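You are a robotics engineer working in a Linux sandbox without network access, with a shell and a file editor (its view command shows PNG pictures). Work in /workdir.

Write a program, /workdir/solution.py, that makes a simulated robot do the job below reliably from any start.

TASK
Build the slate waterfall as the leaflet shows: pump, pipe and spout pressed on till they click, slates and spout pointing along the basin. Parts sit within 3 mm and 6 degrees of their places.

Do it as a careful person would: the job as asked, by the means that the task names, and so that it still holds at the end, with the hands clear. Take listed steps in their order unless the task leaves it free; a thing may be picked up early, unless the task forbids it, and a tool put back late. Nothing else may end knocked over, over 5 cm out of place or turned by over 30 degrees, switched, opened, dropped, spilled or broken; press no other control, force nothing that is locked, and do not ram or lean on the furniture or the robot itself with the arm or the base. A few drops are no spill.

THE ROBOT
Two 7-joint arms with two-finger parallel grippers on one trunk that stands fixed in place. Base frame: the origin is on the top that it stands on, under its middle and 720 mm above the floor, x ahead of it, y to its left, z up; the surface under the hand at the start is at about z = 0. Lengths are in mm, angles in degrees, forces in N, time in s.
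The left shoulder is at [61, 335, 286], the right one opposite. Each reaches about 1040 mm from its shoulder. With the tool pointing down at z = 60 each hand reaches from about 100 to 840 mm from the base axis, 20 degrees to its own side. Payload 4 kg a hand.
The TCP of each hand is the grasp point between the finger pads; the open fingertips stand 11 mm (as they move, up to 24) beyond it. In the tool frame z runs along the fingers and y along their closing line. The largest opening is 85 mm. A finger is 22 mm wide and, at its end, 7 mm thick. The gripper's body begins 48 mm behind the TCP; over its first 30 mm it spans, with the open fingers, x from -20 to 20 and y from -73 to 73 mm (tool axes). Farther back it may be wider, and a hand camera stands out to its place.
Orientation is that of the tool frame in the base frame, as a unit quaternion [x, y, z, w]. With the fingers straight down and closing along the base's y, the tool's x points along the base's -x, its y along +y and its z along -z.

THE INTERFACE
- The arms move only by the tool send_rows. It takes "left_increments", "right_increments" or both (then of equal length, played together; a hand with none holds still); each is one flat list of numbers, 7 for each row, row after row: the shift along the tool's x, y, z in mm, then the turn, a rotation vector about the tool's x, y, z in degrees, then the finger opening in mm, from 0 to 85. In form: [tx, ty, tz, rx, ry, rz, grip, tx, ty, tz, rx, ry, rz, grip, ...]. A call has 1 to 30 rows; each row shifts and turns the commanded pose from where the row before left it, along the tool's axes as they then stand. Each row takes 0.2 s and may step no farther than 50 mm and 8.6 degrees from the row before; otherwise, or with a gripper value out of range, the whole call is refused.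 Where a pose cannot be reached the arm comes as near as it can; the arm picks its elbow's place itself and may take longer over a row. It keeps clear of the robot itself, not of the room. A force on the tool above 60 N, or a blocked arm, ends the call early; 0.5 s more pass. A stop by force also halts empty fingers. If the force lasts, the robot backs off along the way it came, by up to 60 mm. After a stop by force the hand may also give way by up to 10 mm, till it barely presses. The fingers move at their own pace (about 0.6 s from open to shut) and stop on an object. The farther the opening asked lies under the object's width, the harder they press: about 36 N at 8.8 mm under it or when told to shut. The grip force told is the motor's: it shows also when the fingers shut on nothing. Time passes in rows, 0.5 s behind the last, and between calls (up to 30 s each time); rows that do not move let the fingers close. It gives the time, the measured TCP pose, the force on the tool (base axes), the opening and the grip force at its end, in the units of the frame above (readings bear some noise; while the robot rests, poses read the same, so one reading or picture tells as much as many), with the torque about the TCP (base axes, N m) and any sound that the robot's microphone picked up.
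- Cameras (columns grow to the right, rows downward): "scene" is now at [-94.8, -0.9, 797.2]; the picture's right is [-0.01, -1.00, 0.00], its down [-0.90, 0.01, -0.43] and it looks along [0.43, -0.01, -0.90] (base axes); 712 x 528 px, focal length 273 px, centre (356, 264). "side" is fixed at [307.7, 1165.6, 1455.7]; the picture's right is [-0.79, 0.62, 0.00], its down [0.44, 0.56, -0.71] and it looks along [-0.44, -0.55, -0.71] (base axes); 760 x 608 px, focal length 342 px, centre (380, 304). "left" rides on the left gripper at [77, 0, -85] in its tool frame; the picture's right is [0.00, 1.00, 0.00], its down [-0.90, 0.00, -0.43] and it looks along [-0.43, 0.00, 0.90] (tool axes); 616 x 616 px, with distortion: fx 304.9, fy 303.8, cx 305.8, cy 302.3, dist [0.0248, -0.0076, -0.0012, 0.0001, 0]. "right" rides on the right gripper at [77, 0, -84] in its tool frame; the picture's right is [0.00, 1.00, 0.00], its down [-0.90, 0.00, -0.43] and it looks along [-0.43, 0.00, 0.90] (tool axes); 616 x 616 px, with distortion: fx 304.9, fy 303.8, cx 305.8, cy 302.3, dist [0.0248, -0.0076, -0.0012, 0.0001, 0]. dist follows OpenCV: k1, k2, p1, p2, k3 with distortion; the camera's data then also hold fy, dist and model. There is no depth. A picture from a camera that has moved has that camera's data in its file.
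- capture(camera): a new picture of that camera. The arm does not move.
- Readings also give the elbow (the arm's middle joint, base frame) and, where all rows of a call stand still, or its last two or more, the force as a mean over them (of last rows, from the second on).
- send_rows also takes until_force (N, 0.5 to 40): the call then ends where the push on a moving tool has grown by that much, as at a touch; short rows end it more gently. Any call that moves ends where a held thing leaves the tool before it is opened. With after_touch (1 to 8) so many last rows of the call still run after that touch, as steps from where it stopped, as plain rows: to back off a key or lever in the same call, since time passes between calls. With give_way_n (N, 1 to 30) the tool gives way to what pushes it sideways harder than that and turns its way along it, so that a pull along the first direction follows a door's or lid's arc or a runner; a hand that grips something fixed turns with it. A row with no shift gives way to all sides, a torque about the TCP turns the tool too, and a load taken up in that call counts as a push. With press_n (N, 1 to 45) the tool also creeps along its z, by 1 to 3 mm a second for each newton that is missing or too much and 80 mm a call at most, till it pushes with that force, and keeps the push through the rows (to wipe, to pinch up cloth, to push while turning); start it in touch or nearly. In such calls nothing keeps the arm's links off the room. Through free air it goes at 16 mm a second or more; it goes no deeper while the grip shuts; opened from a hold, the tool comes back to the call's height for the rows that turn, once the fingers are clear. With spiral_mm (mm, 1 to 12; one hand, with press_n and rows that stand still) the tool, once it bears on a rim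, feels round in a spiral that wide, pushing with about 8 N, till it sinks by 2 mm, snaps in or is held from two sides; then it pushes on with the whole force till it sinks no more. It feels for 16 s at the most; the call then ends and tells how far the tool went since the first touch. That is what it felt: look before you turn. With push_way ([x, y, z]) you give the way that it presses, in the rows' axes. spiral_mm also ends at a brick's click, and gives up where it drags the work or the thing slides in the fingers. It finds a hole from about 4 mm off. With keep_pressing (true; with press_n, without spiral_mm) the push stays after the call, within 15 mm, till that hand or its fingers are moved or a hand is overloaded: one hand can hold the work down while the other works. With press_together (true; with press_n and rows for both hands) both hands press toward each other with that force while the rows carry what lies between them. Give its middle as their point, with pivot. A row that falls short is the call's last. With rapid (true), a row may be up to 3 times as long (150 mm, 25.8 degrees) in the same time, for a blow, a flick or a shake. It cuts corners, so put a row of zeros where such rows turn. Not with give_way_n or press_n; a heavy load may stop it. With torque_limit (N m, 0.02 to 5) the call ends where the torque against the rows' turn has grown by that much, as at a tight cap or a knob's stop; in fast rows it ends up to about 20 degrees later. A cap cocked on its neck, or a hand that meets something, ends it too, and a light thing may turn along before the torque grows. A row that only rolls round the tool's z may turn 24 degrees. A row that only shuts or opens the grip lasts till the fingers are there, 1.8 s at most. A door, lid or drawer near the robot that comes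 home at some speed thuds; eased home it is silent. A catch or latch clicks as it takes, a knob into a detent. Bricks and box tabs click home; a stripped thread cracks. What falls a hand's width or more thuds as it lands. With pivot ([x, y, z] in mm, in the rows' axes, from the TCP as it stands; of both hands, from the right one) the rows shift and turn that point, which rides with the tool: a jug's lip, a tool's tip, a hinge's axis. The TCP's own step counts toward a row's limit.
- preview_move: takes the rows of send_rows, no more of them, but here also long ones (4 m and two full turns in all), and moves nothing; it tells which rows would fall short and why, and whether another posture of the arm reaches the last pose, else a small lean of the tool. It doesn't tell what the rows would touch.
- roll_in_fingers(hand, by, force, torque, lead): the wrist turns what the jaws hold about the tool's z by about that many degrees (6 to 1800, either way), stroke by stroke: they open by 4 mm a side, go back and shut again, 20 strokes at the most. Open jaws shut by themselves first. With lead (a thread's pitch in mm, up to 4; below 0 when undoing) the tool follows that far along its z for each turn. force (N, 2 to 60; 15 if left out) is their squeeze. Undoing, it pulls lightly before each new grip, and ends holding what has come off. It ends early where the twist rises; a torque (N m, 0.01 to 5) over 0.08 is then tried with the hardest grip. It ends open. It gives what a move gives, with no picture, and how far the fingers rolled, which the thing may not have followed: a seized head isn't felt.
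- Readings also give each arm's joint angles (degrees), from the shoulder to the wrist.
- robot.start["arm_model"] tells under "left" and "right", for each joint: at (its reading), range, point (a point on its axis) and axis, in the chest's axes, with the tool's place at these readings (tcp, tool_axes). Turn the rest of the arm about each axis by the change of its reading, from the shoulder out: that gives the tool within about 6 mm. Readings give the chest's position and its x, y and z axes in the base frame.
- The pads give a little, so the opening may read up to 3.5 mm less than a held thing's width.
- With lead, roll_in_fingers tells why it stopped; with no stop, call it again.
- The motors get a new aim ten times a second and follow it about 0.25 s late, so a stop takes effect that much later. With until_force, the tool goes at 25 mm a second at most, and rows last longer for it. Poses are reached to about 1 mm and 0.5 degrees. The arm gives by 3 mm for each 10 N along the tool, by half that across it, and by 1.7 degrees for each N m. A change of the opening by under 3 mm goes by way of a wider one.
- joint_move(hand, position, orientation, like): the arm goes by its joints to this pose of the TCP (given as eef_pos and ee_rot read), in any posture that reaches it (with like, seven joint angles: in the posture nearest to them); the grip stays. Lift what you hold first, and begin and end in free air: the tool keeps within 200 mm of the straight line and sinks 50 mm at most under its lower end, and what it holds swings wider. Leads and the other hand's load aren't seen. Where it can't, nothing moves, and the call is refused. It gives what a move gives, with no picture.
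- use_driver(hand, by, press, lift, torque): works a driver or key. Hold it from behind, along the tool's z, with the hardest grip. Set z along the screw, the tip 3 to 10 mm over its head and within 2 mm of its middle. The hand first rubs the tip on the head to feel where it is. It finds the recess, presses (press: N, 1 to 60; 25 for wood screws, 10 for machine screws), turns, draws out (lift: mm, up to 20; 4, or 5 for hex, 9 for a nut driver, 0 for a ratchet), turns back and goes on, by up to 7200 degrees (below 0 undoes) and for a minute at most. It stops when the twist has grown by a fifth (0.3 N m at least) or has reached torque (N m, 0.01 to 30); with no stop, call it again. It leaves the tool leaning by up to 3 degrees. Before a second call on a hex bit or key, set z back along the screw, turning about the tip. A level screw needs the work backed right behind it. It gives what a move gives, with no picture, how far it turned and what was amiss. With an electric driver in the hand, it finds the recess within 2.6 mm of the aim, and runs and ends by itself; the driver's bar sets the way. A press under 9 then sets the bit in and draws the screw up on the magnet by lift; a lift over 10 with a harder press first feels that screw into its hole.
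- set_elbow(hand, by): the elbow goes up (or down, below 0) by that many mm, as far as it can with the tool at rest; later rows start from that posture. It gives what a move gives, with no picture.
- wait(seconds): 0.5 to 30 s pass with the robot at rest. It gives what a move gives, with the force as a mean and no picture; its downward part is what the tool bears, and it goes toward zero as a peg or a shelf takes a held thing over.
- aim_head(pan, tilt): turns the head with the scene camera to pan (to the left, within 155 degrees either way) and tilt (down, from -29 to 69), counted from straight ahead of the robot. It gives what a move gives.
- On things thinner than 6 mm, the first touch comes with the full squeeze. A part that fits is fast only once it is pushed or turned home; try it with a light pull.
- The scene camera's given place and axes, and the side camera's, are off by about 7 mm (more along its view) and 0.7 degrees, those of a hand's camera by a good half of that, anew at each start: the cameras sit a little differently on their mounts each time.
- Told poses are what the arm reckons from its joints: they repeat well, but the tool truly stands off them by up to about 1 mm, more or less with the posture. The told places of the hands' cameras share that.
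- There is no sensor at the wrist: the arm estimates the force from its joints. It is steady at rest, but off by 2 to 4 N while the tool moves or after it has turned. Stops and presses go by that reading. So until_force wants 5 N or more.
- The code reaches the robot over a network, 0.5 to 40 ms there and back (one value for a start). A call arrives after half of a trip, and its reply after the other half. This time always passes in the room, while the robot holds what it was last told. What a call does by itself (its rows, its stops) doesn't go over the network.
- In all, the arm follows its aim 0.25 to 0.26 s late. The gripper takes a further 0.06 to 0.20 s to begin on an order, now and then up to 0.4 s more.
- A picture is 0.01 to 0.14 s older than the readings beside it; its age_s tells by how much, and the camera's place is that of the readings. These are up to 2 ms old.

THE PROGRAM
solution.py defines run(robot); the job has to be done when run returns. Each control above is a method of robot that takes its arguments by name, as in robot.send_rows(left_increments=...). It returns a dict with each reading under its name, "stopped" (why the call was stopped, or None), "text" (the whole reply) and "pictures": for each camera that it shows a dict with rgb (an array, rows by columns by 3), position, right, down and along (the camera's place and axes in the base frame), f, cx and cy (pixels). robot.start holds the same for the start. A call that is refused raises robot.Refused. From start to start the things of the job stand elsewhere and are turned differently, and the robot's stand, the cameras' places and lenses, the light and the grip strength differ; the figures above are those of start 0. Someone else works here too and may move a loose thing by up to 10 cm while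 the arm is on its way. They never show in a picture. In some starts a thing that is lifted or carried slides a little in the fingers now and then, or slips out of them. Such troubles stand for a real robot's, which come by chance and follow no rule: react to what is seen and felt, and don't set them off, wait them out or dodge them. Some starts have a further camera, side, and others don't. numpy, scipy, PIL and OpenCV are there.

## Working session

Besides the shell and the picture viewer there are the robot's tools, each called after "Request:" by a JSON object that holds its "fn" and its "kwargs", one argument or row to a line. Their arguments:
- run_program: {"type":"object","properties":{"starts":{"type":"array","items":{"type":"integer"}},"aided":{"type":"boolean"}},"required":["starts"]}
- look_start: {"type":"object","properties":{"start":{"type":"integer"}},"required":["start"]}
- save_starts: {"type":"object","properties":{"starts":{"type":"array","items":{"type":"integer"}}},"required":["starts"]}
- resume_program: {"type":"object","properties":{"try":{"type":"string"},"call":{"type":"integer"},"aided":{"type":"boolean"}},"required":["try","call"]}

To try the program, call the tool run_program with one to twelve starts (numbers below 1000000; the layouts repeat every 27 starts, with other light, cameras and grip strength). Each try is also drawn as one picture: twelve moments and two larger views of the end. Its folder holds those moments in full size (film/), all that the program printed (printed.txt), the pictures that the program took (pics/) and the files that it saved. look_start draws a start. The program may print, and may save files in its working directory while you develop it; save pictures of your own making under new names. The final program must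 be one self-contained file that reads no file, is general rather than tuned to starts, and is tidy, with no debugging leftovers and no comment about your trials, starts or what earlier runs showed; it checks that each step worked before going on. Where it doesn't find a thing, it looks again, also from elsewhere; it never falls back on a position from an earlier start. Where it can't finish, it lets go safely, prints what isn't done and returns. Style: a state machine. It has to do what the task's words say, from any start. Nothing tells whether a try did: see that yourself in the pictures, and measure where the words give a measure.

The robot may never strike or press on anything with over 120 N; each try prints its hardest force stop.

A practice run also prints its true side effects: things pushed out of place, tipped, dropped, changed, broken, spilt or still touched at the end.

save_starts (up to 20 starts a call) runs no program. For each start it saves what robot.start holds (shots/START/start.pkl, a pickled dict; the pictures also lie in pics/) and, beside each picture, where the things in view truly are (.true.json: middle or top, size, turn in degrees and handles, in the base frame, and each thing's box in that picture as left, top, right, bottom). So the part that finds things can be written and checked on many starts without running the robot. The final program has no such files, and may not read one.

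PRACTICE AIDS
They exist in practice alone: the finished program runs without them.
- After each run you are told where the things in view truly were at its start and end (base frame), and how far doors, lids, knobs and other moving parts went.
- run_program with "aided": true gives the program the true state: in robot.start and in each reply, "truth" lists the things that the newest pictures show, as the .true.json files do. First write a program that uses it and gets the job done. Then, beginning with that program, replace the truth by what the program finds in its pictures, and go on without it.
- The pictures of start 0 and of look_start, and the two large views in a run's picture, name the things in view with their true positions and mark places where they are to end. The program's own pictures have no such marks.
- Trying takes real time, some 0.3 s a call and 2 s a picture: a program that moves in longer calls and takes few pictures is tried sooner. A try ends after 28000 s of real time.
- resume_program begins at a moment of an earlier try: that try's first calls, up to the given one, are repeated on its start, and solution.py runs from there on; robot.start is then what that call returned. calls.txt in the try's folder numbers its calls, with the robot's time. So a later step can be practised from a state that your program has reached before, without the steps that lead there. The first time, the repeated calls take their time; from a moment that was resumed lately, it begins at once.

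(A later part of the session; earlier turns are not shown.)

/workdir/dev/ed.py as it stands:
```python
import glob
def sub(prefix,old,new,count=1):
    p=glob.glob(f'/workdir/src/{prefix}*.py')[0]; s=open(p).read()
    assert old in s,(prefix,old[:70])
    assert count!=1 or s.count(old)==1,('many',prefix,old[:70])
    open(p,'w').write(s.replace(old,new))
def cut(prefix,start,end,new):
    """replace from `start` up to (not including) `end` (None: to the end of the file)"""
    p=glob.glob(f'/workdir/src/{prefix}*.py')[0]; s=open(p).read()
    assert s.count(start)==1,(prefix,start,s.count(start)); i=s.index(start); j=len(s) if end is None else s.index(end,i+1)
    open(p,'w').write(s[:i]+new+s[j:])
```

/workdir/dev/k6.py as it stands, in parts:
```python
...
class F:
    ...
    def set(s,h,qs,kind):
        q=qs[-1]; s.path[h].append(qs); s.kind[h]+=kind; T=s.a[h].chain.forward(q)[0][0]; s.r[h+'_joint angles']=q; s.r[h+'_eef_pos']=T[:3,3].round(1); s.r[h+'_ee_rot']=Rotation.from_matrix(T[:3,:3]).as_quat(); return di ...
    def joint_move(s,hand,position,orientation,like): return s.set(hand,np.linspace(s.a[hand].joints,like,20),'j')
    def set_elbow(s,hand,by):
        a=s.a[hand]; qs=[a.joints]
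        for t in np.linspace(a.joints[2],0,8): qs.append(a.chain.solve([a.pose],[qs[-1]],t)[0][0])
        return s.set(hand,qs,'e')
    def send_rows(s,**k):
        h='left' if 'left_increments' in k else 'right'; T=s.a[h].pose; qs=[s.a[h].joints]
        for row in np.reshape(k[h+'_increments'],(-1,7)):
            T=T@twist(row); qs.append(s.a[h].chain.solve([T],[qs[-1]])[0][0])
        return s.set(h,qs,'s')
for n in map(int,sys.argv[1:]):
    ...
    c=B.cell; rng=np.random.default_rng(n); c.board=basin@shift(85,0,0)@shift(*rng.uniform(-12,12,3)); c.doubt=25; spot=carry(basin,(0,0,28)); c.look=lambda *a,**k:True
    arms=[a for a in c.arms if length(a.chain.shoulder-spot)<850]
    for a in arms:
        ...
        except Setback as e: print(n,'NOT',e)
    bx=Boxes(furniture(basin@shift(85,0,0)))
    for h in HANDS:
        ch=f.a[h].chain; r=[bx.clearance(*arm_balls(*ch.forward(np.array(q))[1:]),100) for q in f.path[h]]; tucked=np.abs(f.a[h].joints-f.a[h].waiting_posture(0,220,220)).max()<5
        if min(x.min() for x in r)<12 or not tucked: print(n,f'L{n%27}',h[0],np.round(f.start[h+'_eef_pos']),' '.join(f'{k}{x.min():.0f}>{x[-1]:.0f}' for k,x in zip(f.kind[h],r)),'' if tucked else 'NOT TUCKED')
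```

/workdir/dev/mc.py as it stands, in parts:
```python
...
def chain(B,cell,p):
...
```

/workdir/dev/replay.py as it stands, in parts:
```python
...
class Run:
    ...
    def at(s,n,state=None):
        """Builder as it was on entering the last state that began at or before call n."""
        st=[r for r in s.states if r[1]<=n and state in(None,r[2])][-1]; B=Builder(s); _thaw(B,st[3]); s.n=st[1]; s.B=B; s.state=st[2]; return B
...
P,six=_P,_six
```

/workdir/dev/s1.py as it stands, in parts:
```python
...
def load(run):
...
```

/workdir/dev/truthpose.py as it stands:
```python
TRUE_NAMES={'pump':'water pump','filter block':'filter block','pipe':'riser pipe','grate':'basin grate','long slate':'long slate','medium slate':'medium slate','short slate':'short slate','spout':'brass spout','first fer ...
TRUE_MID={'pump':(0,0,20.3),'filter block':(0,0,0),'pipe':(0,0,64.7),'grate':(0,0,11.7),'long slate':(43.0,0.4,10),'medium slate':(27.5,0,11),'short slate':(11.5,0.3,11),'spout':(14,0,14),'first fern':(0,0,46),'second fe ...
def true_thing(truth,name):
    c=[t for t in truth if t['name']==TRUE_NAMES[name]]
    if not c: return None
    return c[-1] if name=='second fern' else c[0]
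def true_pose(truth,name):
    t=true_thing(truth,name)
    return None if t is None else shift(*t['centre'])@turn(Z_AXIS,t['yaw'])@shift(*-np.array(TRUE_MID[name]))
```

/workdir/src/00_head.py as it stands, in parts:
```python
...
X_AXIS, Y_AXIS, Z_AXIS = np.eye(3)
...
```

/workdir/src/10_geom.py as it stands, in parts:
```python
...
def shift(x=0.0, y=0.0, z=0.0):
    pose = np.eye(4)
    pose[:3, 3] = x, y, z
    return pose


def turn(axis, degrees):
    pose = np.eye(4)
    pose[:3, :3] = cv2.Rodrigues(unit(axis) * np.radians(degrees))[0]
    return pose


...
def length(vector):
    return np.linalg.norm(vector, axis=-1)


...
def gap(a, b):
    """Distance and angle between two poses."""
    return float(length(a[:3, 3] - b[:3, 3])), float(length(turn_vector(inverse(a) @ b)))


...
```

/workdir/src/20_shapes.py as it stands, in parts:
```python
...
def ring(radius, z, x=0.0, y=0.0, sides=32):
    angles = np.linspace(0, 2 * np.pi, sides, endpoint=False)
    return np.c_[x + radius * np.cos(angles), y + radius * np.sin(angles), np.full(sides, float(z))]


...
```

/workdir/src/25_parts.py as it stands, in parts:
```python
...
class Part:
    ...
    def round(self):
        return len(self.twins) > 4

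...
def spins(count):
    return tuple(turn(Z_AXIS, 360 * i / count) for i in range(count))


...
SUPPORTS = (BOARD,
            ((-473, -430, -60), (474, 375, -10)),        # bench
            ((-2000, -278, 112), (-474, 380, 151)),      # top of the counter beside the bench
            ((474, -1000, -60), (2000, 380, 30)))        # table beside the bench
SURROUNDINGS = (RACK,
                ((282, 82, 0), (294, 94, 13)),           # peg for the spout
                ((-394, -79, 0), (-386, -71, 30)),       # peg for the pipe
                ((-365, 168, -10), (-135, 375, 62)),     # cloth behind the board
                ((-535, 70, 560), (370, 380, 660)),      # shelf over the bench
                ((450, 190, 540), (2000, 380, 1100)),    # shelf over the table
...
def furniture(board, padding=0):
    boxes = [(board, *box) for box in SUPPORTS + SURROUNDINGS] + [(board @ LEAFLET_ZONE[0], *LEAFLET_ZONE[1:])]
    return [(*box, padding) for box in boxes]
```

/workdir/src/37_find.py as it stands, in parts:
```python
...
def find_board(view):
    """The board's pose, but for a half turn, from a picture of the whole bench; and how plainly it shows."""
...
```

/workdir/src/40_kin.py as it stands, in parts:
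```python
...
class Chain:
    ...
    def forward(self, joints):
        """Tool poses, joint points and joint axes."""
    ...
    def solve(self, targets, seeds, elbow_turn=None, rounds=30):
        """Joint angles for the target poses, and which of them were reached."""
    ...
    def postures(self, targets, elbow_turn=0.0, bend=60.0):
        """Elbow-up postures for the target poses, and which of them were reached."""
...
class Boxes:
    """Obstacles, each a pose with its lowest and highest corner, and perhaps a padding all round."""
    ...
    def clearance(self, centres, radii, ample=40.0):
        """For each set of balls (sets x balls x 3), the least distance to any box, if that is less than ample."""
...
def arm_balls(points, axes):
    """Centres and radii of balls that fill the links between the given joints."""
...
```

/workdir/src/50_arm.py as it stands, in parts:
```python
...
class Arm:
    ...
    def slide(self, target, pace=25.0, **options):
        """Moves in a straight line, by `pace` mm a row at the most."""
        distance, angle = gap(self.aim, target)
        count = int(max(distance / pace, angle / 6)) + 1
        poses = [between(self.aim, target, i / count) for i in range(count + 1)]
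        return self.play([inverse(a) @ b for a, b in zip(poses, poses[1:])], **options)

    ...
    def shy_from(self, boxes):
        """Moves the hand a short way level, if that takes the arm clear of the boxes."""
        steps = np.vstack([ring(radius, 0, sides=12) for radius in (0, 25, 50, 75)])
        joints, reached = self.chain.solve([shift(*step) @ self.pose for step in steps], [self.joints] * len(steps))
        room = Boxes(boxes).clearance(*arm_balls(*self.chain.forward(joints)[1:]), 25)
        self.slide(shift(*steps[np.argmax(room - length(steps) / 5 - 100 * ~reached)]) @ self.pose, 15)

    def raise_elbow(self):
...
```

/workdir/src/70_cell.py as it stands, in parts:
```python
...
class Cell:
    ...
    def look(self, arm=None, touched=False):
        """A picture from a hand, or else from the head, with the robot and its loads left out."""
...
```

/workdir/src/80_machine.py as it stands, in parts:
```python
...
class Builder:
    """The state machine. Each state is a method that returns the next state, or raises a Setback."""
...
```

View /workdir/runs/018_start118/film.png

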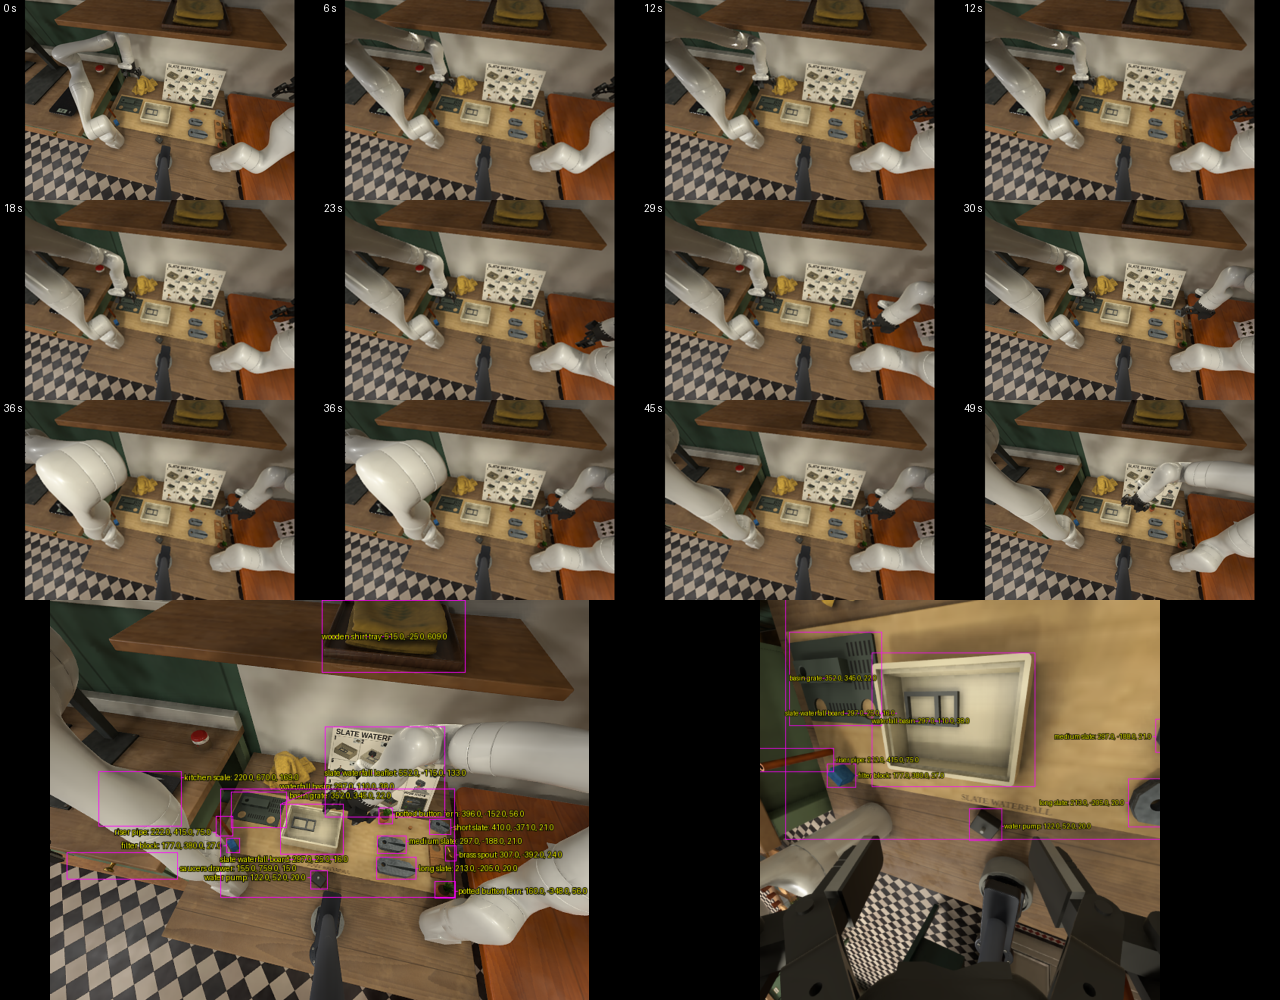

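```bash
cd /workdir; grep -n "UNKNOWN_ROOM" -B12 -A8 src/25_parts.py | sed -n 1,80p; cat src/40_kin.py | sed -n 1,160p
```

```text
226-                ((-535, 70, 560), (370, 380, 660)),      # shelf over the bench
227-                ((450, 190, 540), (2000, 380, 1100)),    # shelf over the table
228-                ((-2000, 370, -700), (2000, 600, 2000)),  # wall
229-                ((-2000, -260, -700), (-495, 380, 112)),  # frame of the counter
230-                ((-2000, -278, 150), (-555, 380, 220)),  # what stands on the counter
231-                ((700, -200, 30), (2000, 380, 250)))     # what stands on the table
232-BOARD_SHAPE = Shape([(block(*np.ravel(BOARD, "F")), "board")], spacing=8, creases_above=-1, sharp=lambda x, y, z: z > -1)
233-RACK_SHAPE = Shape([(block(*np.ravel(RACK, "F")), "rack")])
234-LEAFLET_ZONE = (shift(0, 156, -10) @ turn(X_AXIS, -30), (-135, 0, 0), (415, 200, 310))
235-
236-# In the base frame: the robot's trunk, and all that lies outside its own space while the room is not yet known.
237-TRUNK = (np.eye(4), (-110, -55, 0), (55, 55, 900))
238:UNKNOWN_ROOM = [(np.eye(4), low, high) for low, high in (
239-    ((150, -900, -100), (900, 900, 150)), ((370, -900, 560), (900, 900, 900)),
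240-    ((230, 410, 520), (900, 900, 900)), ((230, -900, 520), (900, -410, 900)),
241-    ((-900, 530, 500), (230, 900, 900)), ((-900, -900, 500), (230, -530, 900)))]
242-
243-
244-def furniture(board, padding=0):
245-    boxes = [(board, *box) for box in SUPPORTS + SURROUNDINGS] + [(board @ LEAFLET_ZONE[0], *LEAFLET_ZONE[1:])]
246-    return [(*box, padding) for box in boxes]
# ---------------------------------------------------------------- kinematics and clearance

class Chain:
    """The kinematics of one arm; every method works on many postures at once."""

    def __init__(self, model, chest):
        self.at = np.array(model["at"], float)
        self.low, self.high = np.array(model["range"], float).T + [[3.0], [-3.0]]
        self.points = carry(chest, model["point"])
        self.axes = unit(np.array(model["axis"]) @ chest[:3, :3].T)
        self.cross = np.array([np.cross(np.eye(3), axis) for axis in self.axes])
        self.tool = shift(*carry(chest, model["tcp"]))
        axes = chest[:3, :3] @ np.array(model["tool_axes"]).T
        self.tool[:3, :3] = Rotation.from_matrix(axes).as_matrix()
        self.shoulder = self.points[1]

    def forward(self, joints):
        """Tool poses, joint points and joint axes."""
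        angles = np.radians(np.atleast_2d(joints) - self.at)
        count = len(angles)
        rotation, offset = np.tile(np.eye(3), (count, 1, 1)), np.zeros((count, 3))
        points, axes = np.empty((count, 7, 3)), np.empty((count, 7, 3))
        for i, cross in enumerate(self.cross):
            points[:, i] = rotation @ self.points[i] + offset
            axes[:, i] = rotation @ self.axes[i]
            angle = angles[:, i, None, None]
            rotation = rotation @ (np.eye(3) + np.sin(angle) * cross + (1 - np.cos(angle)) * (cross @ cross))
            offset = points[:, i] - rotation @ self.points[i]
        tools = np.tile(np.eye(4), (count, 1, 1))
        tools[:, :3, :3], tools[:, :3, 3] = rotation, offset
        return tools @ self.tool, points, axes

    def places(self, joints):
        return self.forward(joints)[0][:, :3, 3]

    def solve(self, targets, seeds, elbow_turn=None, rounds=30):
        """Joint angles for the target poses, and which of them were reached."""
        targets, joints = np.asarray(targets), np.array(seeds, float)
        lever = 300.0
        for round_ in range(rounds + 1):
            tools, points, axes = self.forward(joints)
            miss = Rotation.from_matrix(targets[:, :3, :3] @ tools[:, :3, :3].transpose(0, 2, 1)).as_rotvec()
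            error = np.c_[(targets[:, :3, 3] - tools[:, :3, 3]) / lever, miss]
            size = length(error)
            if round_ == rounds or (elbow_turn is None and size.max() < 1e-4):
                return joints, size < 2e-3
            columns = np.concatenate([np.cross(axes, tools[:, None, :3, 3] - points) / lever, axes], axis=2)
            pull = np.zeros_like(joints)
            if elbow_turn is not None:
                pull[:, 2] = np.radians(np.clip(elbow_turn - joints[:, 2], -15, 15)) * (round_ < rounds - 5)
            error = error * np.minimum(1, 0.6 / np.maximum(size, 1e-9))[:, None]
            error -= np.einsum("njk,nj->nk", columns, pull)
            damping = (1e-4 + 0.03 * np.minimum(size, 1))[:, None, None] * np.eye(6)
            step = columns @ np.linalg.solve(columns.transpose(0, 2, 1) @ columns + damping, error[..., None])
            joints = np.clip(joints + np.degrees(step[..., 0] + pull), self.low, self.high)

    def postures(self, targets, elbow_turn=0.0, bend=60.0):
        """Elbow-up postures for the target poses, and which of them were reached."""
        targets = np.asarray(targets)
        seeds = np.tile([0.0, 25.0, elbow_turn, 100.0, 0.0, bend, 0.0], (len(targets), 1))
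        wrist = targets[:, :3, 3] - targets[:, :3, 2] * length(self.points[5] - self.tool[:3, 3]) - self.shoulder
        seeds[:, 0] = np.degrees(np.arctan2(wrist[:, 1], wrist[:, 0])) * np.sign(self.axes[0, 2])
        tools, _, axes = self.forward(seeds)
        rest = Rotation.from_matrix(targets[:, :3, :3] @ tools[:, :3, :3].transpose(0, 2, 1)).as_quat()
        seeds[:, 6] = wrap(2 * np.degrees(np.arctan2(np.sum(rest[:, :3] * axes[:, 6], axis=1), rest[:, 3])))
        return self.solve(targets, np.clip(seeds, self.low, self.high), elbow_turn)


class Boxes:
    """Obstacles, each a pose with its lowest and highest corner, and perhaps a padding all round."""

    def __init__(self, boxes):
        self.into = np.float32([inverse(pose @ shift(*(np.add(low, high) / 2))) for pose, low, high, *_ in boxes])
        self.half = np.float32([np.subtract(high, low) / 2 for _, low, high, *_ in boxes])
        self.padding = np.float32([sum(box[3:]) for box in boxes])

    def distances(self, points, which):
        into = self.into[which]
        x, y, z = (np.abs(into[:, :3, :3] @ points.T + into[:, :3, 3:]) - self.half[which, :, None]).swapaxes(0, 1)
        outside = np.sqrt(np.maximum(x, 0) ** 2 + np.maximum(y, 0) ** 2 + np.maximum(z, 0) ** 2)
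        return outside + np.minimum(np.maximum(np.maximum(x, y), z), 0) - self.padding[which, None]

    def clearance(self, centres, radii, ample=40.0):
        """For each set of balls (sets x balls x 3), the least distance to any box, if that is less than ample."""
        sets = centres.reshape(-1, *centres.shape[-2:]).astype(np.float32)
        middles = (sets.min(axis=1) + sets.max(axis=1)) / 2
        bounds = (length(sets - middles[:, None]) + radii).max(axis=1)
        near = self.distances(middles, slice(None)) < bounds + ample
        least = np.full(len(sets), float(ample))
        for box in np.flatnonzero(near.any(axis=1)):
            distances = self.distances(sets[near[box]].reshape(-1, 3), [box]).reshape(-1, sets.shape[1])
            least[near[box]] = np.minimum(least[near[box]], (distances - radii).min(axis=1))
        return least.reshape(centres.shape[:-2])


def top_of(boxes, points):
    """The height of the highest of the upright boxes under or over each point."""
    top = np.full(points.shape[:-1], -1000.0)
    for pose, low, high in boxes:
        local = carry(inverse(pose), points)[..., :2]
        within = np.all((local >= low[:2]) & (local <= high[:2]), axis=-1)
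        top[within] = np.maximum(top[within], pose[2, 3] + high[2])
    return top


def fingertip(opening):
    """How far the fingertips stand beyond the grasp point."""
    return float(np.sqrt(57.15 ** 2 - (opening / 2 - 5.3) ** 2) - 32.4)


@cache
def hand_balls(opening):
    """Balls (x, y, z, radius) that fill the gripper and its camera, in the tool frame."""
    tip, inner = fingertip(opening), opening / 2
    finger = (grid((-9, -4.5, 0, 4.5, 9), (inner + 1.5, inner + 6), (tip - 1.5,), 1.5)
              + grid((-7.3, 0, 7.3), (inner + 3.7,), tip - np.arange(6, 36, 7), 3.7)
              + grid((-3.5, 3.5), (inner + 9,), tip - np.arange(12, 40, 8), 4.5))
    for y, z in np.linspace((inner + 12, tip - 47), (16, -80), 4):
        finger += grid((-11, 0, 11), (y,), (z,), 8.5)
    for y, z in np.linspace((inner + 24, tip - 52), (56 + opening / 10, -63 - 0.29 * opening), 4):
        finger += grid((-6, 6), (y,), (z,), 8.5)
    finger = np.array(finger + grid((0,), (40,), (-82,), 14))
    body = (grid((-8, 8), (-10, 10), (-59, -76), 12) + grid((-22, 22), (-18, 18), (-97,), 15)
            + grid((0,), (0,), (-118, -140), 40) + grid((-45,), (-8, 8), (-96, -112), 16)
            + grid((53,), (0,), (-110,), 17) + grid((81,), (-8, 8), (-99,), 19) + grid((58,), (-26, 0, 26), (-155,), 27))
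    return np.vstack([finger, finger * [1, -1, 1, 1], body])


def hand_solids(opening):
    """The corners of the convex pieces of the gripper that its own camera sees, in the tool frame."""
    tip, inner = fingertip(opening), opening / 2
    knuckle = block(-19, 19, inner + 3, inner + 33, tip - 58, tip - 42)
    finger = [block(-11, 11, inner, inner + 8, tip - 38, tip), block(-8, 8, inner + 2, inner + 14, tip - 45, tip - 6),
              np.vstack([knuckle, block(-14, 14, inner + 2, inner + 20, tip - 45, tip - 37), block(-20, 20, 6, 75, -85, -75)])]
    return finger + [piece * [1, -1, 1] for piece in finger] + [np.vstack([oblong(-15, 15, -22, 22, -48), oblong(-32, 32, -35, 35, -84)])]


def placed_balls(poses, balls):
    poses = np.asarray(poses)
    return balls[:, :3] @ poses[:, :3, :3].transpose(0, 2, 1) + poses[:, None, :3, 3], balls[:, 3]


def arm_balls(points, axes):
    """Centres and radii of balls that fill the links between the given joints."""
    centres, radii = [], []
    for a, b, shares, radius in ((1, 3, np.linspace(0.2, 0.88, 6), 54), (3, 5, np.linspace(0.17, 0.85, 5), 52),
                                 (5, 6, np.linspace(0.25, 1, 4), 42)):
        centres += [points[:, a] + share * (points[:, b] - points[:, a]) for share in shares]
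        radii += [radius] * len(shares)
    for joint, offset, radius in ((3, 30, 56), (5, 20, 45)):
        centres += [points[:, joint] + side * offset * axes[:, joint] for side in (-1, 1)]
        radii += [radius] * 2
    return np.stack(centres, axis=1), np.array(radii, float)


def beam(start, end, radius):
    """The obstacle made of all that is within the radius of the line from start to end."""
    return shift(*start) @ swing(Z_AXIS, end - start + 1e-6), (0, 0, 0), (0, 0, length(end - start)), radius
```

```bash
cd /workdir/dev; ls ../shots | wc -l; ls ../shots | sort -n | tr '\n' ' '; echo; cat layouts.py | head -30; cat par.sh; python3 k6.py 118; python3 - <<'E'
import pickle,numpy as np
L=pickle.load(open('/workdir/runs/018_start118/log.pkl','rb'))
print(type(L), (L.keys() if isinstance(L,dict) else len(L)))
E
sed -n 1,60p replay.py
```

```text
67
0 1 2 3 4 5 6 7 8 9 10 11 12 13 14 15 16 17 18 19 20 21 22 23 24 25 26 81 82 83 84 85 86 87 88 91 93 97 101 103 104 105 118 120 130 131 145 157 174 184 201 211 228 238 255 265 282 292 309 319 336 346 363 373 390 400 417 
from common import *
if 'sol' not in sys.modules: load_src()
S=sys.modules['sol']; from sol import *
exec(open('/workdir/dev/truthpose.py').read())
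np.set_printoptions(suppress=True,precision=1)
def layout(n):
    T=[]
    for f in glob.glob(f'/workdir/shots/{n}/pics/*.true.json')+[g for k in range(n+27,300,27) for g in glob.glob(f'/workdir/shots/{k}/pics/*.true.json')]:
        for t in json.load(open(f))['things']:
            if 'centre' in t and not any(u['name']==t['name'] and u['centre']==t['centre'] for u in T): T.append(t)
    basin=true_pose(T,'basin'); basin=shift(710,-347,-30)@turn(Z_AXIS,180) if basin is None else basin; board=basin@shift(85,0,0); P={'basin':basin}
    solid=Boxes([(board,np.add(lo,(0,0,-100)),hi) for lo,hi in SUPPORTS])
    for p in make_kit():
        t=true_thing(T,p.name)
        if t is None or (p.name=='second fern' and t is true_thing(T,'first fern')): P[p.name]=None; continue
        pose=true_pose(T,p.name)
        if t['tilt']:
            c=[]
            for a in range(0,360,5):
                R=turn((np.cos(np.radians(a)),np.sin(np.radians(a)),0),t['tilt']); R=turn(Z_AXIS,t['yaw']-heading(R[:3,0]))@R if not p.round and t['tilt']<80 else R@turn(Z_AXIS,a-90)
                q=shift(*t['centre'])@R@shift(*-np.array(TRUE_MID[p.name])); cl=solid.clearance(carry(q,p.shape.points),0)
                out=(np.array(t['centre'])-board[:3,3])@board[:3,:3]; out=board[:3,0]*np.sign(out[0]) if abs(out[0])-425>abs(out[1])-140 else board[:3,1]*np.sign(out[1])
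                c.append((abs(cl)*.3-unit(q[:3,2]*[1,1,0])@out*3,a,q))
            pose=min(c)[2]
        P[p.name]=pose
    return board,P
def setup(n,upto=None):
    st=pickle.load(open(f'/workdir/shots/{n}/start.pkl','rb')); B=Builder(types.SimpleNamespace(start=st)); cell=B.cell
    cell.board,P=layout(n); cell.surveyed=True
    for p in cell.kit+[cell.basin]: p.pose=P[p.name]
export OMP_NUM_THREADS=1 OPENBLAS_NUM_THREADS=1; f=$1; shift; printf '%s\n' "$@" | xargs -P2 -n1 python3 $f
118 L10 r [ 432. -609.  282.] 0-83>-83 s-83>-83 s-83>-81 e-81>-80 j-80>-33 j-42>17 j17>40 NOT TUCKED
<class 'tuple'> 2
from common import *
S=load_src(); exec(compile(open('/workdir/dev/tail.py').read(),'tail','exec'),S.__dict__); from sol import *
from sol import _thaw,_P,_six
np.set_printoptions(suppress=True,precision=2,linewidth=170)
class Run:
    class Refused(Exception): pass
    def __init__(s,name):
        s.dir=sorted(glob.glob(f'/workdir/runs/*{name}*'))[-1]; f=open(s.dir+'/log.pkl','rb'); s.R=[]
        while True:
            try: s.R.append(pickle.load(f))
            except Exception: break
        s.calls={r[1]:r for r in s.R if r[0]=='call'}; s.states=[r for r in s.R if r[0]=='state']
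        fs=sorted((f for f in glob.glob(s.dir+'/pics/*.png') if not os.path.basename(f).startswith('000')),key=lambda f:int(os.path.basename(f).split('_')[0]))
        s.files=dict(zip([n for n,r in s.calls.items() if r[2]=='capture'],fs))
        s.start=s.R[0][1]
        for c,p in s.start['pictures'].items(): p['rgb']=cv2.imread(f'{s.dir}/pics/000_{c}.png')[...,::-1].copy()
        s.n=0
    def reply(s,n):
        r=dict(s.calls[n][4])
        if n in s.files: r['pictures']={c:dict(p,rgb=cv2.imread(s.files[n])[...,::-1].copy()) for c,p in r['pictures'].items()}
        return r
    def at(s,n,state=None):
        """Builder as it was on entering the last state that began at or before call n."""
        st=[r for r in s.states if r[1]<=n and state in(None,r[2])][-1]; B=Builder(s); _thaw(B,st[3]); s.n=st[1]; s.B=B; s.state=st[2]; return B
    def view(s,n):
        c=s.B.cell; m=max(k for k,r in s.calls.items() if k<=n and r[2]!='capture' and isinstance(r[4],dict)); c.readings.update(s.calls[m][4]); s.n=n-1
        cam=s.calls[n][3]['camera']; return c.look() if cam=='scene' else c.arms[HANDS.index(cam)].picture()
    def pics(s,a,b): return [n for n in s.files if a<=n<=b]
    def __getattr__(s,name):
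        def call(**k):
            s.n+=1; assert s.calls[s.n][2]==name,(s.n,name,s.calls[s.n][2]); return s.reply(s.n)
        return call
P,six=_P,_six
```

```bash
cd /workdir/dev; cat > /tmp/q.py <<'E'
import sys; sys.path.insert(0,'/workdir/dev')
from replay import *
R=Run('018_start118')
print(R.start['left_eef_pos'],R.start['left_joint angles'],R.start['left_elbow'])
B=R.at(19); c=B.cell; print(P(c.board) if 0 else c.board)
bx=Boxes(furniture(shift(297,110,10)@turn(Z_AXIS,-90)@shift(85,0,0)))
ch=c.arms[0].chain
for n in (1,2,3,7,8,9,10,11):
    r=R.calls[n][4]; q=np.array(r['left_joint angles']); t,p,a=ch.forward(q)
    print(n,r['left_eef_pos'],q,r['left_elbow'],'wrist',p[0,5],bx.clearance(*arm_balls(p,a),100)); 
    if r['stopped']: print(r['text'][:400])
E
python3 /tmp/q.py; sed -n 215,232p ../src/25_parts.py; cat ../runs/018_start118/printed.txt | tail
```

```text
[499.0, 335.7, 180.8] [-41.5, 72.0, -104.8, 97.5, 69.9, 101.5, 119.4] [350.0, 603.8, 422.0]
[[  0.     1.     0.   299.55]
 [ -1.     0.     0.    -5.  ]
 [  0.     0.     1.   -10.  ]
 [  0.     0.     0.     1.  ]]
1 [398.5, 335.5, 181.2] [ -49.9   66.3 -107.8  115.6   61.3   94.5  109.2] [296.1, 632.1, 459.9] wrist [397.03 335.33 490.66] [31.9]
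2 [420.2, 348.8, 180.7] [ -50.3   67.6 -106.7  112.    63.2   95.8  113.6] [295.9, 636.1, 452.1] wrist [418.58 348.83 489.85] [33.89]
3 [404.2, 353.6, 166.3] [-48.   29.1 -61.1 115.   31.2  55.2 149.9] [186.8, 484.0, 656.1] wrist [408.97 352.91 475.71] [-5.34]
time: 6.4
left_eef_pos: [404.2, 353.6, 166.3]
left_ee_rot: [-0.008, 1.0, 0.001, -0.008]
left_force: [0.6, 0.6, 0.7]
left_wrist_torque: [-0.07, 0.03, 0.1]
left_width: 85.1
left_finger_force: 0.1
left_joint angles: [-48.0, 29.1, -61.1, 115.0, 31.2, 55.2, 149.9]
left_elbow: [186.8, 484.0, 656.1]
left hand out of reach, approached as far as the arm can: row 1
right_eef_pos: [431.7, -609.3, 281.4]
righ
7 [387.5, 345.8, 180.9] [-43.8  25.3 -57.8 114.   26.7  59.2 137.6] [181.1, 457.0, 668.9] wrist [408.03 333.69 489.7 ] [-12.72]
time: 12.0
left_eef_pos: [387.5, 345.8, 180.9]
left_ee_rot: [-0.13, 0.991, 0.024, -0.029]
left_force: [0.6, 0.9, -0.2]
left_wrist_torque: [-0.1, 0.07, -0.02]
left_width: 85.1
left_finger_force: 0.0
left_joint angles: [-43.8, 25.3, -57.8, 114.0, 26.7, 59.2, 137.6]
left_elbow: [181.1, 457.0, 668.9]
right_eef_pos: [276.2, -549.4, 281.9]
right_ee_rot: [0.0, 1.0, -0.001, 0.002]
right_force: [0.5, 1.3, 
8 [403.7, 352.7, 165.6] [-47.8  29.1 -60.9 115.1  31.2  55.1 149.6] [188.1, 484.0, 656.1] wrist [408.87 352.46 474.89] [-4.97]
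9 [365.5, 350.9, 166.0] [-53.1  24.8 -64.4 121.4  28.8  52.  150.8] [156.1, 472.1, 670.0] wrist [370.26 350.32 475.14] [19.71]
10 [300.4, 313.5, 165.7] [-58.5  16.1 -73.2 131.3  21.4  46.9 149.7] [110.0, 429.9, 691.9] wrist [305.05 312.26 475.04] [58.6]
11 [300.7, 313.6, 165.9] [-55.3  13.5 -67.6 131.2  17.4  45.9 154.7] [104.9, 411.0, 696.0] wrist [306.01 312.9  475.17] [58.04]
# The board's frame has its origin in the middle of its top, x toward the pot rack and y toward the wall.
BOARD = ((-425, -140, -10), (425, 140, 0))
RACK = ((351, -90, 0), (399, 50, 22))
SUPPORTS = (BOARD,
            ((-473, -430, -60), (474, 375, -10)),        # bench
            ((-2000, -278, 112), (-474, 380, 151)),      # top of the counter beside the bench
            ((474, -1000, -60), (2000, 380, 30)))        # table beside the bench
SURROUNDINGS = (RACK,
                ((282, 82, 0), (294, 94, 13)),           # peg for the spout
                ((-394, -79, 0), (-386, -71, 30)),       # peg for the pipe
                ((-365, 168, -10), (-135, 375, 62)),     # cloth behind the board
                ((-535, 70, 560), (370, 380, 660)),      # shelf over the bench
                ((450, 190, 540), (2000, 380, 1100)),    # shelf over the table
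                ((-2000, 370, -700), (2000, 600, 2000)),  # wall
                ((-2000, -260, -700), (-495, 380, 112)),  # frame of the counter
                ((-2000, -278, 150), (-555, 380, 220)),  # what stands on the counter
                ((700, -200, 30), (2000, 380, 250)))     # what stands on the table
BOARD_SHAPE = Shape([(block(*np.ravel(BOARD, "F")), "board")], spacing=8, creases_above=-1, sharp=lambda x, y, z: z > -1)
#8 CLEAR_VIEW: the left arm was stopped on its way
#23 stopped by harness
#23 t=49 pics=2 cpu=5 real=68
```

```bash
cd /workdir/dev; grep -n "def find_board" -A48 ../src/37_find.py; cat > fb0.py <<'E'
from layouts import *
import time
for n in map(int,sys.argv[1:]):
    st=pickle.load(open(f'/workdir/shots/{n}/start.pkl','rb')); rob=types.SimpleNamespace(start=st,capture=lambda camera:st); B=Builder(rob); c=B.cell
    T=[t for g in glob.glob(f'/workdir/shots/{n}/pics/*.true.json') for t in json.load(open(g))['things'] if 'centre' in t]; basin=true_pose(T,'basin')
    if basin is None: basin=shift(710,-347,-31)@turn(Z_AXIS,180)
    tb=basin@shift(85,0,0); t0=time.time()
    v=c.look(); b,s=find_board(v)
    b=min((b@h for h in spins(2)),key=lambda pose: abs(Boxes(furniture(pose)).clearance(np.array([[0,0,100.0]]),100,200)))
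    print(n,f'L{n%27}',f'{s:.2f}',(b-tb)[:3,3].round(),round(gap(b,tb)[1]),f'{time.time()-t0:.1f}s',st['head pan, tilt'])
E
bash par.sh fb0.py $(ls ../shots) | sort -k2,2V -k1,1n
```

```text
9:def find_board(view):
10-    """The board's pose, but for a half turn, from a picture of the whole bench; and how plainly it shows."""
11-    step, half = 5.0, 170
12-    origin = view.on_level(view.centre, 0)[0]
13-    xs, ys = np.meshgrid(*[np.arange(-half, half + 1) * step] * 2)
14-    pixels = view.project(origin + np.stack([xs, ys, 0 * xs], axis=-1))
15-    light = cv2.GaussianBlur(sample(view.log_colours() @ np.float32([0, 2.5, -1.5]), pixels), (0, 0), 1.3)
16-    light[~view.shows(pixels)] = np.nan
17-    best = 0.0, None
18-    for angle in np.arange(-90, 90, 1.5):
19-        turned = cv2.warpAffine(light, cv2.getRotationMatrix2D((half, half), angle, 1), light.shape, borderValue=np.nan)
20-        slopes = np.nan_to_num(np.gradient(turned))
21-        squares = slopes * slopes
22-        along_y, along_x = np.tanh(slopes / 0.08) * (squares / (squares.sum(axis=0) + 1e-6)) ** 2
23-        for level in range(-170, 171, 10):
24-            scale = view.eye[2] / (view.eye[2] - level)
25-            a, b = (round(size * scale / step) for size in BOARD[1][:2])
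26-            sides, ends = cv2.blur(along_y, (2 * a + 1, 1))[:, a:-a], cv2.blur(along_x, (1, 2 * b + 1))[b:-b]
27-            scores = (sides[:-2 * b] - sides[2 * b:]) / 3 + (ends[:, :-2 * a] - ends[:, 2 * a:]) / 6
28-            _, score, _, (column, row) = cv2.minMaxLoc(scores)
29-            if score > best[0]:
30-                middle = origin + carry(turn(Z_AXIS, angle), step * np.array([column + a - half, row + b - half, 0]))
31-                best = score, shift(*(view.eye + (middle - view.eye) / scale)) @ turn(Z_AXIS, angle)
32-    return best[1], best[0]
33-
34-
35-def find_rim(views, around):
36-    """The pose near the given one at which the pictures best show the basin's rim."""
37-    step, half = 2, 130
38-    xs, ys = np.meshgrid(*[np.arange(-half, half + 1) * step] * 2)
39-    pattern = np.full((81, 111), -0.5, np.float32)
40-    pattern[4:-4, 4:-4], pattern[7:-7, 7:-7] = 1, 0
41-    fits = []
42-    for turned in (around @ turn(Z_AXIS, angle) for angle in range(-60, 61, 2)):
43-        points = carry(turned, np.stack([xs, ys, 0 * xs + RIM], axis=-1))
44-        share = np.mean([sample(view.share("basin"), view.project(points)) for view in views], axis=0, dtype=np.float32)
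45-        _, score, _, corner = cv2.minMaxLoc(cv2.matchTemplate(share, pattern, cv2.TM_CCORR))
46-        fits.append(Fit(score, turned @ shift(*step * (np.add(corner, (55, 40)) - half))))
47-    return max(fits).pose
48-
49-
50-def board_colour(views, board):
51-    """How the pictures render the bare board: the yellower half of its top, with stray colours left out."""
52-    spots = carry(board, np.array(grid(range(-400, 341, 10), range(-120, 121, 10), (0,), 0))[:, :3])
53-    logs = []
54-    for view in views:
55-        pixels = view.project(spots)
56-        logs.append(sample(view.log_colours(), pixels[None])[0][view.shows(pixels)])
57-    logs = np.vstack(logs)
0 L0 0.69 [11. 18. 10.] 0 3.0s [-0.8, 64.2]
81 L0 0.66 [10. 10.  0.] 0 2.3s [-1.9, 64.1]
1 L1 0.71 [-5.  2. 20.] 0 2.3s [-1.3, 62.0]
82 L1 0.71 [ -2. -11.  10.] 0 2.4s [6.0, 63.0]
2 L2 0.77 [-5. -1. 10.] 0 2.3s [0.5, 62.5]
83 L2 0.73 [ 1. 21. 10.] 2 3.3s [3.4, 62.5]
3 L3 0.69 [ -1. -18. -20.] 0 2.3s [7.4, 60.5]
84 L3 0.44 [  50. -710. -130.] 90 2.4s [5.2, 61.7]
4 L4 0.75 [-1. 18. 20.] 2 2.3s [0.5, 67.1]
85 L4 0.75 [-9. -1. 20.] 0 2.5s [1.8, 63.4]
5 L5 0.74 [ 2.  3. 10.] 0 2.2s [-10.3, 68.8]
86 L5 0.73 [-17.   6.   0.] 0 2.4s [-6.4, 64.9]
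6 L6 0.71 [-9. 12.  0.] 0 2.5s [-0.3, 60.5]
87 L6 0.70 [-3. 10. 20.] 0 2.5s [-1.0, 63.6]
7 L7 0.77 [4. 7. 0.] 2 2.4s [-0.8, 62.9]
88 L7 0.74 [ 7. 23. 10.] 2 3.3s [2.0, 63.7]
8 L8 0.76 [-3.  8. 20.] 2 2.5s [7.5, 65.0]
9 L9 0.57 [-11.   6.  30.] 0 3.8s [2.0, 60.5]
10 L10 0.60 [  8.  56. -20.] 2 2.3s [6.0, 64.7]
91 L10 0.60 [  7.  44. -20.] 0 2.8s [4.0, 62.7]
118 L10 0.63 [-322.  427.   21.] 88 2.3s [11.2, 56.2]
145 L10 0.57 [ 1. 13.  0.] 0 2.3s [-2.8, 64.6]
11 L11 0.72 [-3. 20. 10.] 0 2.3s [-5.1, 61.8]
12 L12 0.41 [-619.  119.   41.] 90 2.3s [-36.8, 58.8]
93 L12 0.39 [-627.  136.   41.] 90 3.0s [-28.1, 55.9]
120 L12 0.38 [-615.  124.   41.] 90 2.5s [-37.8, 44.9]
174 L12 0.34 [274. 660. -69.] 180 2.3s [-32.2, 51.3]
201 L12 0.38 [-609.  123.   41.] 90 2.4s [-23.8, 51.2]
228 L12 0.35 [177. 653. -79.] 180 2.3s [-28.2, 54.9]
255 L12 0.38 [-632.  145.   61.] 90 2.2s [-21.2, 53.8]
282 L12 0.41 [-615.  141.   61.] 92 3.1s [-32.1, 56.5]
309 L12 0.30 [-647.  222.  161.] 90 2.8s [-21.9, 51.3]
336 L12 0.34 [ 23. 654. -79.] 0 2.3s [-31.7, 55.7]
363 L12 0.40 [-619.  127.   61.] 92 2.3s [-33.4, 55.5]
390 L12 0.34 [ 32. 696. -89.] 179 2.4s [-21.0, 52.1]
417 L12 0.41 [-603.  146.   61.] 92 2.3s [-32.3, 57.0]
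13 L13 0.73 [-3. 15. 30.] 0 2.5s [-0.3, 62.1]
14 L14 0.67 [ 5. -7.  0.] 0 2.2s [2.2, 63.5]
15 L15 0.70 [-2. 10.  0.] 0 2.4s [0.6, 61.9]
16 L16 0.62 [ 27.  -2. -20.] 0 3.5s [0.8, 61.0]
97 L16 0.48 [  40. -716. -130.] 90 2.4s [4.3, 60.1]
17 L17 0.76 [  9.  15. -10.] 0 2.6s [-3.2, 68.8]
18 L18 0.81 [  4.   9. -10.] 0 2.4s [3.0, 68.8]
19 L19 0.72 [ -2. -11.   0.] 0 2.3s [2.2, 61.4]
20 L20 0.67 [-11.   1. -10.] 0 2.3s [0.7, 61.4]
101 L20 0.71 [ 4. 23. 20.] 0 2.3s [-4.2, 59.7]
21 L21 0.73 [-14.   6.  20.] 0 2.4s [5.9, 68.8]
22 L22 0.40 [  52.  -28. -139.] 0 2.3s [-22.1, 50.8]
103 L22 0.57 [ 3.  7. 21.] 0 2.5s [-21.0, 50.9]
130 L22 0.34 [119. 747. -69.] 180 2.4s [-25.8, 50.5]
157 L22 0.39 [-638.  141.   71.] 90 2.3s [-22.1, 51.4]
184 L22 0.35 [ 11. 658. -79.] 0 2.4s [-25.6, 50.5]
211 L22 0.48 [ 1. 11. 21.] 0 2.3s [-37.3, 56.6]
238 L22 0.35 [188. 668. -69.] 180 2.2s [-25.1, 51.1]
265 L22 0.34 [-604.   95.   -9.] 90 2.3s [-34.1, 45.7]
292 L22 0.34 [277. 663. -79.] 180 2.3s [-26.3, 48.2]
319 L22 0.53 [-12.   2.  21.] 0 2.8s [-24.0, 51.5]
346 L22 0.56 [-11.  12.  11.] 0 2.7s [-23.9, 51.7]
373 L22 0.34 [-627.  127.   41.] 90 2.3s [-16.6, 45.8]
400 L22 0.36 [259. 675. -39.] 180 2.7s [-22.8, 50.6]
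23 L23 0.80 [-6.  0.  0.] 0 2.3s [5.2, 64.6]
104 L23 0.83 [ 8.  3. 20.] 0 2.3s [-1.3, 63.1]
131 L23 0.79 [-1. 16. 10.] 0 2.3s [-4.7, 63.5]
24 L24 0.65 [10.  5. 10.] 0 2.2s [4.4, 63.4]
105 L24 0.63 [6. 2. 0.] 0 2.4s [-1.4, 61.0]
25 L25 0.74 [ 6. 10.  0.] 2 2.5s [9.6, 62.3]
26 L26 0.72 [ -1. -10.   0.] 0 2.3s [0.6, 62.1]
```

Request:
{"fn": "save_starts", "kwargs": {
  "starts": [172,199,226,253,280,307,334,361,388,415,442,469,496,523,550,577,604,631,658,685]
}}

```text
shots/172: start.pkl, pics/000_scene.true.json, pics/000_right.true.json, pics/000_left.true.json, pics/000_side.true.json
shots/199: start.pkl, pics/000_scene.true.json, pics/000_right.true.json, pics/000_left.true.json, pics/000_side.true.json
shots/226: start.pkl, pics/000_scene.true.json, pics/000_right.true.json, pics/000_left.true.json, pics/000_side.true.json
shots/253: start.pkl, pics/000_scene.true.json, pics/000_right.true.json, pics/000_left.true.json, pics/000_side.true.json
shots/280: start.pkl, pics/000_scene.true.json, pics/000_right.true.json, pics/000_left.true.json, pics/000_side.true.json
shots/307: start.pkl, pics/000_scene.true.json, pics/000_right.true.json, pics/000_left.true.json, pics/000_side.true.json
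shots/334: start.pkl, pics/000_scene.true.json, pics/000_right.true.json, pics/000_left.true.json, pics/000_side.true.json
shots/361: start.pkl, pics/000_scene.true.json, pics/000_right.true.json, pics/000_left.true.json, pics/000_side.true.json
shots/388: start.pkl, pics/000_scene.true.json, pics/000_right.true.json, pics/000_left.true.json, pics/000_side.true.json
shots/415: start.pkl, pics/000_scene.true.json, pics/000_right.true.json, pics/000_left.true.json, pics/000_side.true.json
shots/442: start.pkl, pics/000_scene.true.json, pics/000_right.true.json, pics/000_left.true.json, pics/000_side.true.json
shots/469: start.pkl, pics/000_scene.true.json, pics/000_right.true.json, pics/000_left.true.json, pics/000_side.true.json
shots/496: start.pkl, pics/000_scene.true.json, pics/000_right.true.json, pics/000_left.true.json, pics/000_side.true.json
shots/523: start.pkl, pics/000_scene.true.json, pics/000_right.true.json, pics/000_left.true.json, pics/000_side.true.json
shots/550: start.pkl, pics/000_scene.true.json, pics/000_right.true.json, pics/000_left.true.json, pics/000_side.true.json
shots/577: start.pkl, pics/000_scene.true.json, pics/000_right.true.json, pics/000_left.true.json, pics/000_side.true.json
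shots/604: start.pkl, pics/000_scene.true.json, pics/000_right.true.json, pics/000_left.true.json, pics/000_side.true.json
shots/631: start.pkl, pics/000_scene.true.json, pics/000_right.true.json, pics/000_left.true.json, pics/000_side.true.json
shots/658: start.pkl, pics/000_scene.true.json, pics/000_right.true.json, pics/000_left.true.json, pics/000_side.true.json
shots/685: start.pkl, pics/000_scene.true.json, pics/000_right.true.json, pics/000_left.true.json, pics/000_side.true.json
```

```bash
cd /workdir/dev; python3 - <<'E'
s=open('k6.py').read()
a=s.index("    def set_elbow"); b=s.index("    def send_rows")
s=s[:a]+'''    def set_elbow(s,hand,by):
        a=s.a[hand]; qs=[a.joints]; T=a.pose; z=lambda q:a.chain.forward(q)[1][0,3,2]; z0=z(qs[0])
        for _ in range(80):
            t,p,ax=a.chain.forward(qs[-1]); J=np.c_[np.cross(ax[0],t[0,:3,3]-p[0])/300,ax[0]]; v=np.linalg.svd(J.T)[2][-1]*4
            q=max((a.chain.solve([T],[qs[-1]+k*v])[0][0] for k in(1,-1)),key=z)
            if z(q)-z(qs[-1])<0.3 or z(q)>z0+by+3: break
            qs.append(q)
        return s.set(hand,qs,'e')
'''+s[b:]
s=s.replace("bx=Boxes(furniture(basin@shift(85,0,0)))","bx=Boxes([(basin@shift(85,0,0),*b) for b in SUPPORTS+SURROUNDINGS[:-2]]+furniture(basin@shift(85,0,0))[-1:])")
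s=s.replace("if min(x.min() for x in r)<12 or not tucked:","if min(x.min() for x in r)<min(15,r[0].min()-1):")
s=s.replace("    arms=[a for a in c.arms if length(a.chain.shoulder-spot)<850]","    arms=[a for a in c.arms if length(a.chain.shoulder-spot)<850 and os.environ.get('LOOK')]")
open('k7.py','w').write(s)
E
time bash par.sh k7.py $(ls ../shots) | sort -k2,2V -k1,1n
```

```text
91 L10 r [ 499. -335.  181.] 0-6>-6 s-13>0 s0>29 e29>30 NOT TUCKED
145 L10 r [ 499. -336.  181.] 07>7 s1>4 s3>28 e28>30 NOT TUCKED
253 L10 l [499. 336. 182.] 016>16 s11>14 s14>16 e-15>-15 j-15>54 
253 L10 r [ 499. -335.  182.] 0-7>-7 s-12>-0 s-0>29 e29>30 NOT TUCKED
280 L10 l [499. 336. 181.] 034>34 s34>34 s34>34 e-6>-5 j-5>100 j54>54 
415 L10 r [ 499. -336.  182.] 0-6>-6 s-13>-0 s-0>29 e29>30 NOT TUCKED
631 L10 l [373. 335. 181.] 016>16 s16>19 s9>9 e-2>-2 j-2>55 
631 L10 r [ 499. -335.  181.] 06>6 s0>4 s3>28 e28>30 NOT TUCKED
658 L10 r [ 499. -335.  182.] 06>6 s0>4 s3>28 e28>30 NOT TUCKED
685 L10 l [499. 335. 181.] 034>34 s34>34 s34>34 e-6>-5 j-5>100 j54>54 
real	1m16.885s
user	2m24.119s
sys	0m5.457s
```

```bash
cd /workdir/dev; python3 - <<'E'
s=open('k7.py').read()
s=s.replace("    if basin is None: basin=shift(710,-347,-31)@turn(Z_AXIS,180)\n","    if basin is None: basin=shift(710,-347,-31)@turn(Z_AXIS,180) if n%27 in (12,22) else shift(297 if n%27==10 else 347,110,10)@turn(Z_AXIS,-90)\n")
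open('k7.py','w').write(s)
from ed import *
sub('50','''        """Moves the hand a short way level, if that takes the arm clear of the boxes."""
        steps = np.vstack([ring(radius, 0, sides=12) for radius in (0, 25, 50, 75)])
        joints, reached = self.chain.solve([shift(*step) @ self.pose for step in steps], [self.joints] * len(steps))
        room = Boxes(boxes).clearance(*arm_balls(*self.chain.forward(joints)[1:]), 25)
        self.slide(shift(*steps[np.argmax(room - length(steps) / 5 - 100 * ~reached)]) @ self.pose, 15)
''','''        """Moves the hand a short way level, if that takes the arm clear of the boxes, as it stands and with its elbow up."""
        steps = np.vstack([ring(radius, 0, sides=12) for radius in (0, 25, 50, 75)])
        tools = [shift(*step) @ self.pose for step in steps]
        room = sum(Boxes(boxes).clearance(*arm_balls(*self.chain.forward(joints)[1:]), 25) - 100 * ~reached
                   for joints, reached in (self.chain.solve(tools, [self.joints] * len(tools)), self.chain.postures(tools)))
        self.slide(tools[np.argmax(room - length(steps) / 5)], 15)
''')
E
bash par.sh k7.py $(ls ../shots) | sort -k2,2V -k1,1n
```

```text
91 L10 r [ 499. -335.  181.] 0-6>-6 s-13>0 s-0>9 e9>10 j10>53 
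118 L10 l [499. 336. 181.] 035>35 s35>35 s35>35 e5>5 j5>54 
145 L10 r [ 499. -336.  181.] 07>7 s1>4 s2>10 e9>10 j10>53 
172 L10 l [499. 336. 181.] 034>34 s34>35 s35>35 e5>5 j5>54 
199 L10 l [499. 336. 181.] 034>34 s34>34 s34>34 e5>5 j5>54 
226 L10 l [499. 336. 181.] 034>34 s34>34 s34>34 e5>5 j5>54 
253 L10 l [499. 336. 182.] 016>16 s11>14 s13>13 e9>10 j10>54 
253 L10 r [ 499. -335.  182.] 0-7>-7 s-12>-0 s-0>9 e9>10 j10>53 
280 L10 l [499. 336. 181.] 034>34 s34>34 s34>34 e5>5 j5>54 
307 L10 l [499. 336. 181.] 034>34 s34>35 s35>35 e5>5 j5>54 
415 L10 r [ 499. -336.  182.] 0-6>-6 s-13>-0 s-0>9 e9>10 j10>53 
604 L10 l [499. 336. 181.] 035>35 s35>35 s35>35 e5>5 j5>54 
631 L10 r [ 499. -335.  181.] 06>6 s0>4 s2>10 e9>10 j10>53 
658 L10 r [ 499. -335.  182.] 06>6 s0>4 s2>10 e9>10 j10>54 
685 L10 l [499. 335. 181.] 034>34 s34>34 s34>34 e5>5 j5>54 
```

```bash
cd /workdir/dev; python3 - <<'E'
from ed import *
sub('50','''        """Moves the hand a short way level, if that takes the arm clear of the boxes, as it stands and with its elbow up."""
''','''        """Moves the hand a short way level, if that lets the arm raise its elbow clear of the boxes."""
''')
sub('50','''        room = sum(Boxes(boxes).clearance(*arm_balls(*self.chain.forward(joints)[1:]), 25) - 100 * ~reached
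                   for joints, reached in (self.chain.solve(tools, [self.joints] * len(tools)), self.chain.postures(tools)))
        self.slide(tools[np.argmax(room - length(steps) / 5)], 15)
''','''        joints, reached = self.chain.postures(tools)
        room = Boxes(boxes).clearance(*arm_balls(*self.chain.forward(joints)[1:]), 25)
        self.slide(tools[np.argmax(room - length(steps) / 5 - 100 * ~reached)], 15)
''')
E
bash par.sh k7.py $(ls ../shots) | sort -k2,2V -k1,1n
```

```text
91 L10 r [ 499. -335.  181.] 0-6>-6 s-13>0 s-0>9 e9>10 j10>53 
118 L10 l [499. 336. 181.] 035>35 s35>35 s31>31 e10>10 j10>54 
145 L10 r [ 499. -336.  181.] 07>7 s1>4 s2>10 e9>10 j10>53 
172 L10 l [499. 336. 181.] 034>34 s34>35 s31>31 e9>10 j10>54 
199 L10 l [499. 336. 181.] 034>34 s34>34 s31>31 e9>10 j10>54 
226 L10 l [499. 336. 181.] 034>34 s34>34 s31>31 e9>10 j10>54 
253 L10 l [499. 336. 182.] 016>16 s11>14 s13>13 e9>10 j10>54 
253 L10 r [ 499. -335.  182.] 0-7>-7 s-12>-0 s-0>9 e9>10 j10>53 
280 L10 l [499. 336. 181.] 034>34 s34>34 s31>31 e10>10 j10>54 
307 L10 l [499. 336. 181.] 034>34 s34>35 s31>31 e10>10 j10>54 
415 L10 r [ 499. -336.  182.] 0-6>-6 s-13>-0 s-0>9 e9>10 j10>53 
604 L10 l [499. 336. 181.] 035>35 s35>35 s31>31 e9>10 j10>54 
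631 L10 r [ 499. -335.  181.] 06>6 s0>4 s2>10 e9>10 j10>53 
658 L10 r [ 499. -335.  182.] 06>6 s0>4 s2>10 e9>10 j10>54 
685 L10 l [499. 335. 181.] 034>34 s34>34 s31>31 e9>10 j10>54 
```

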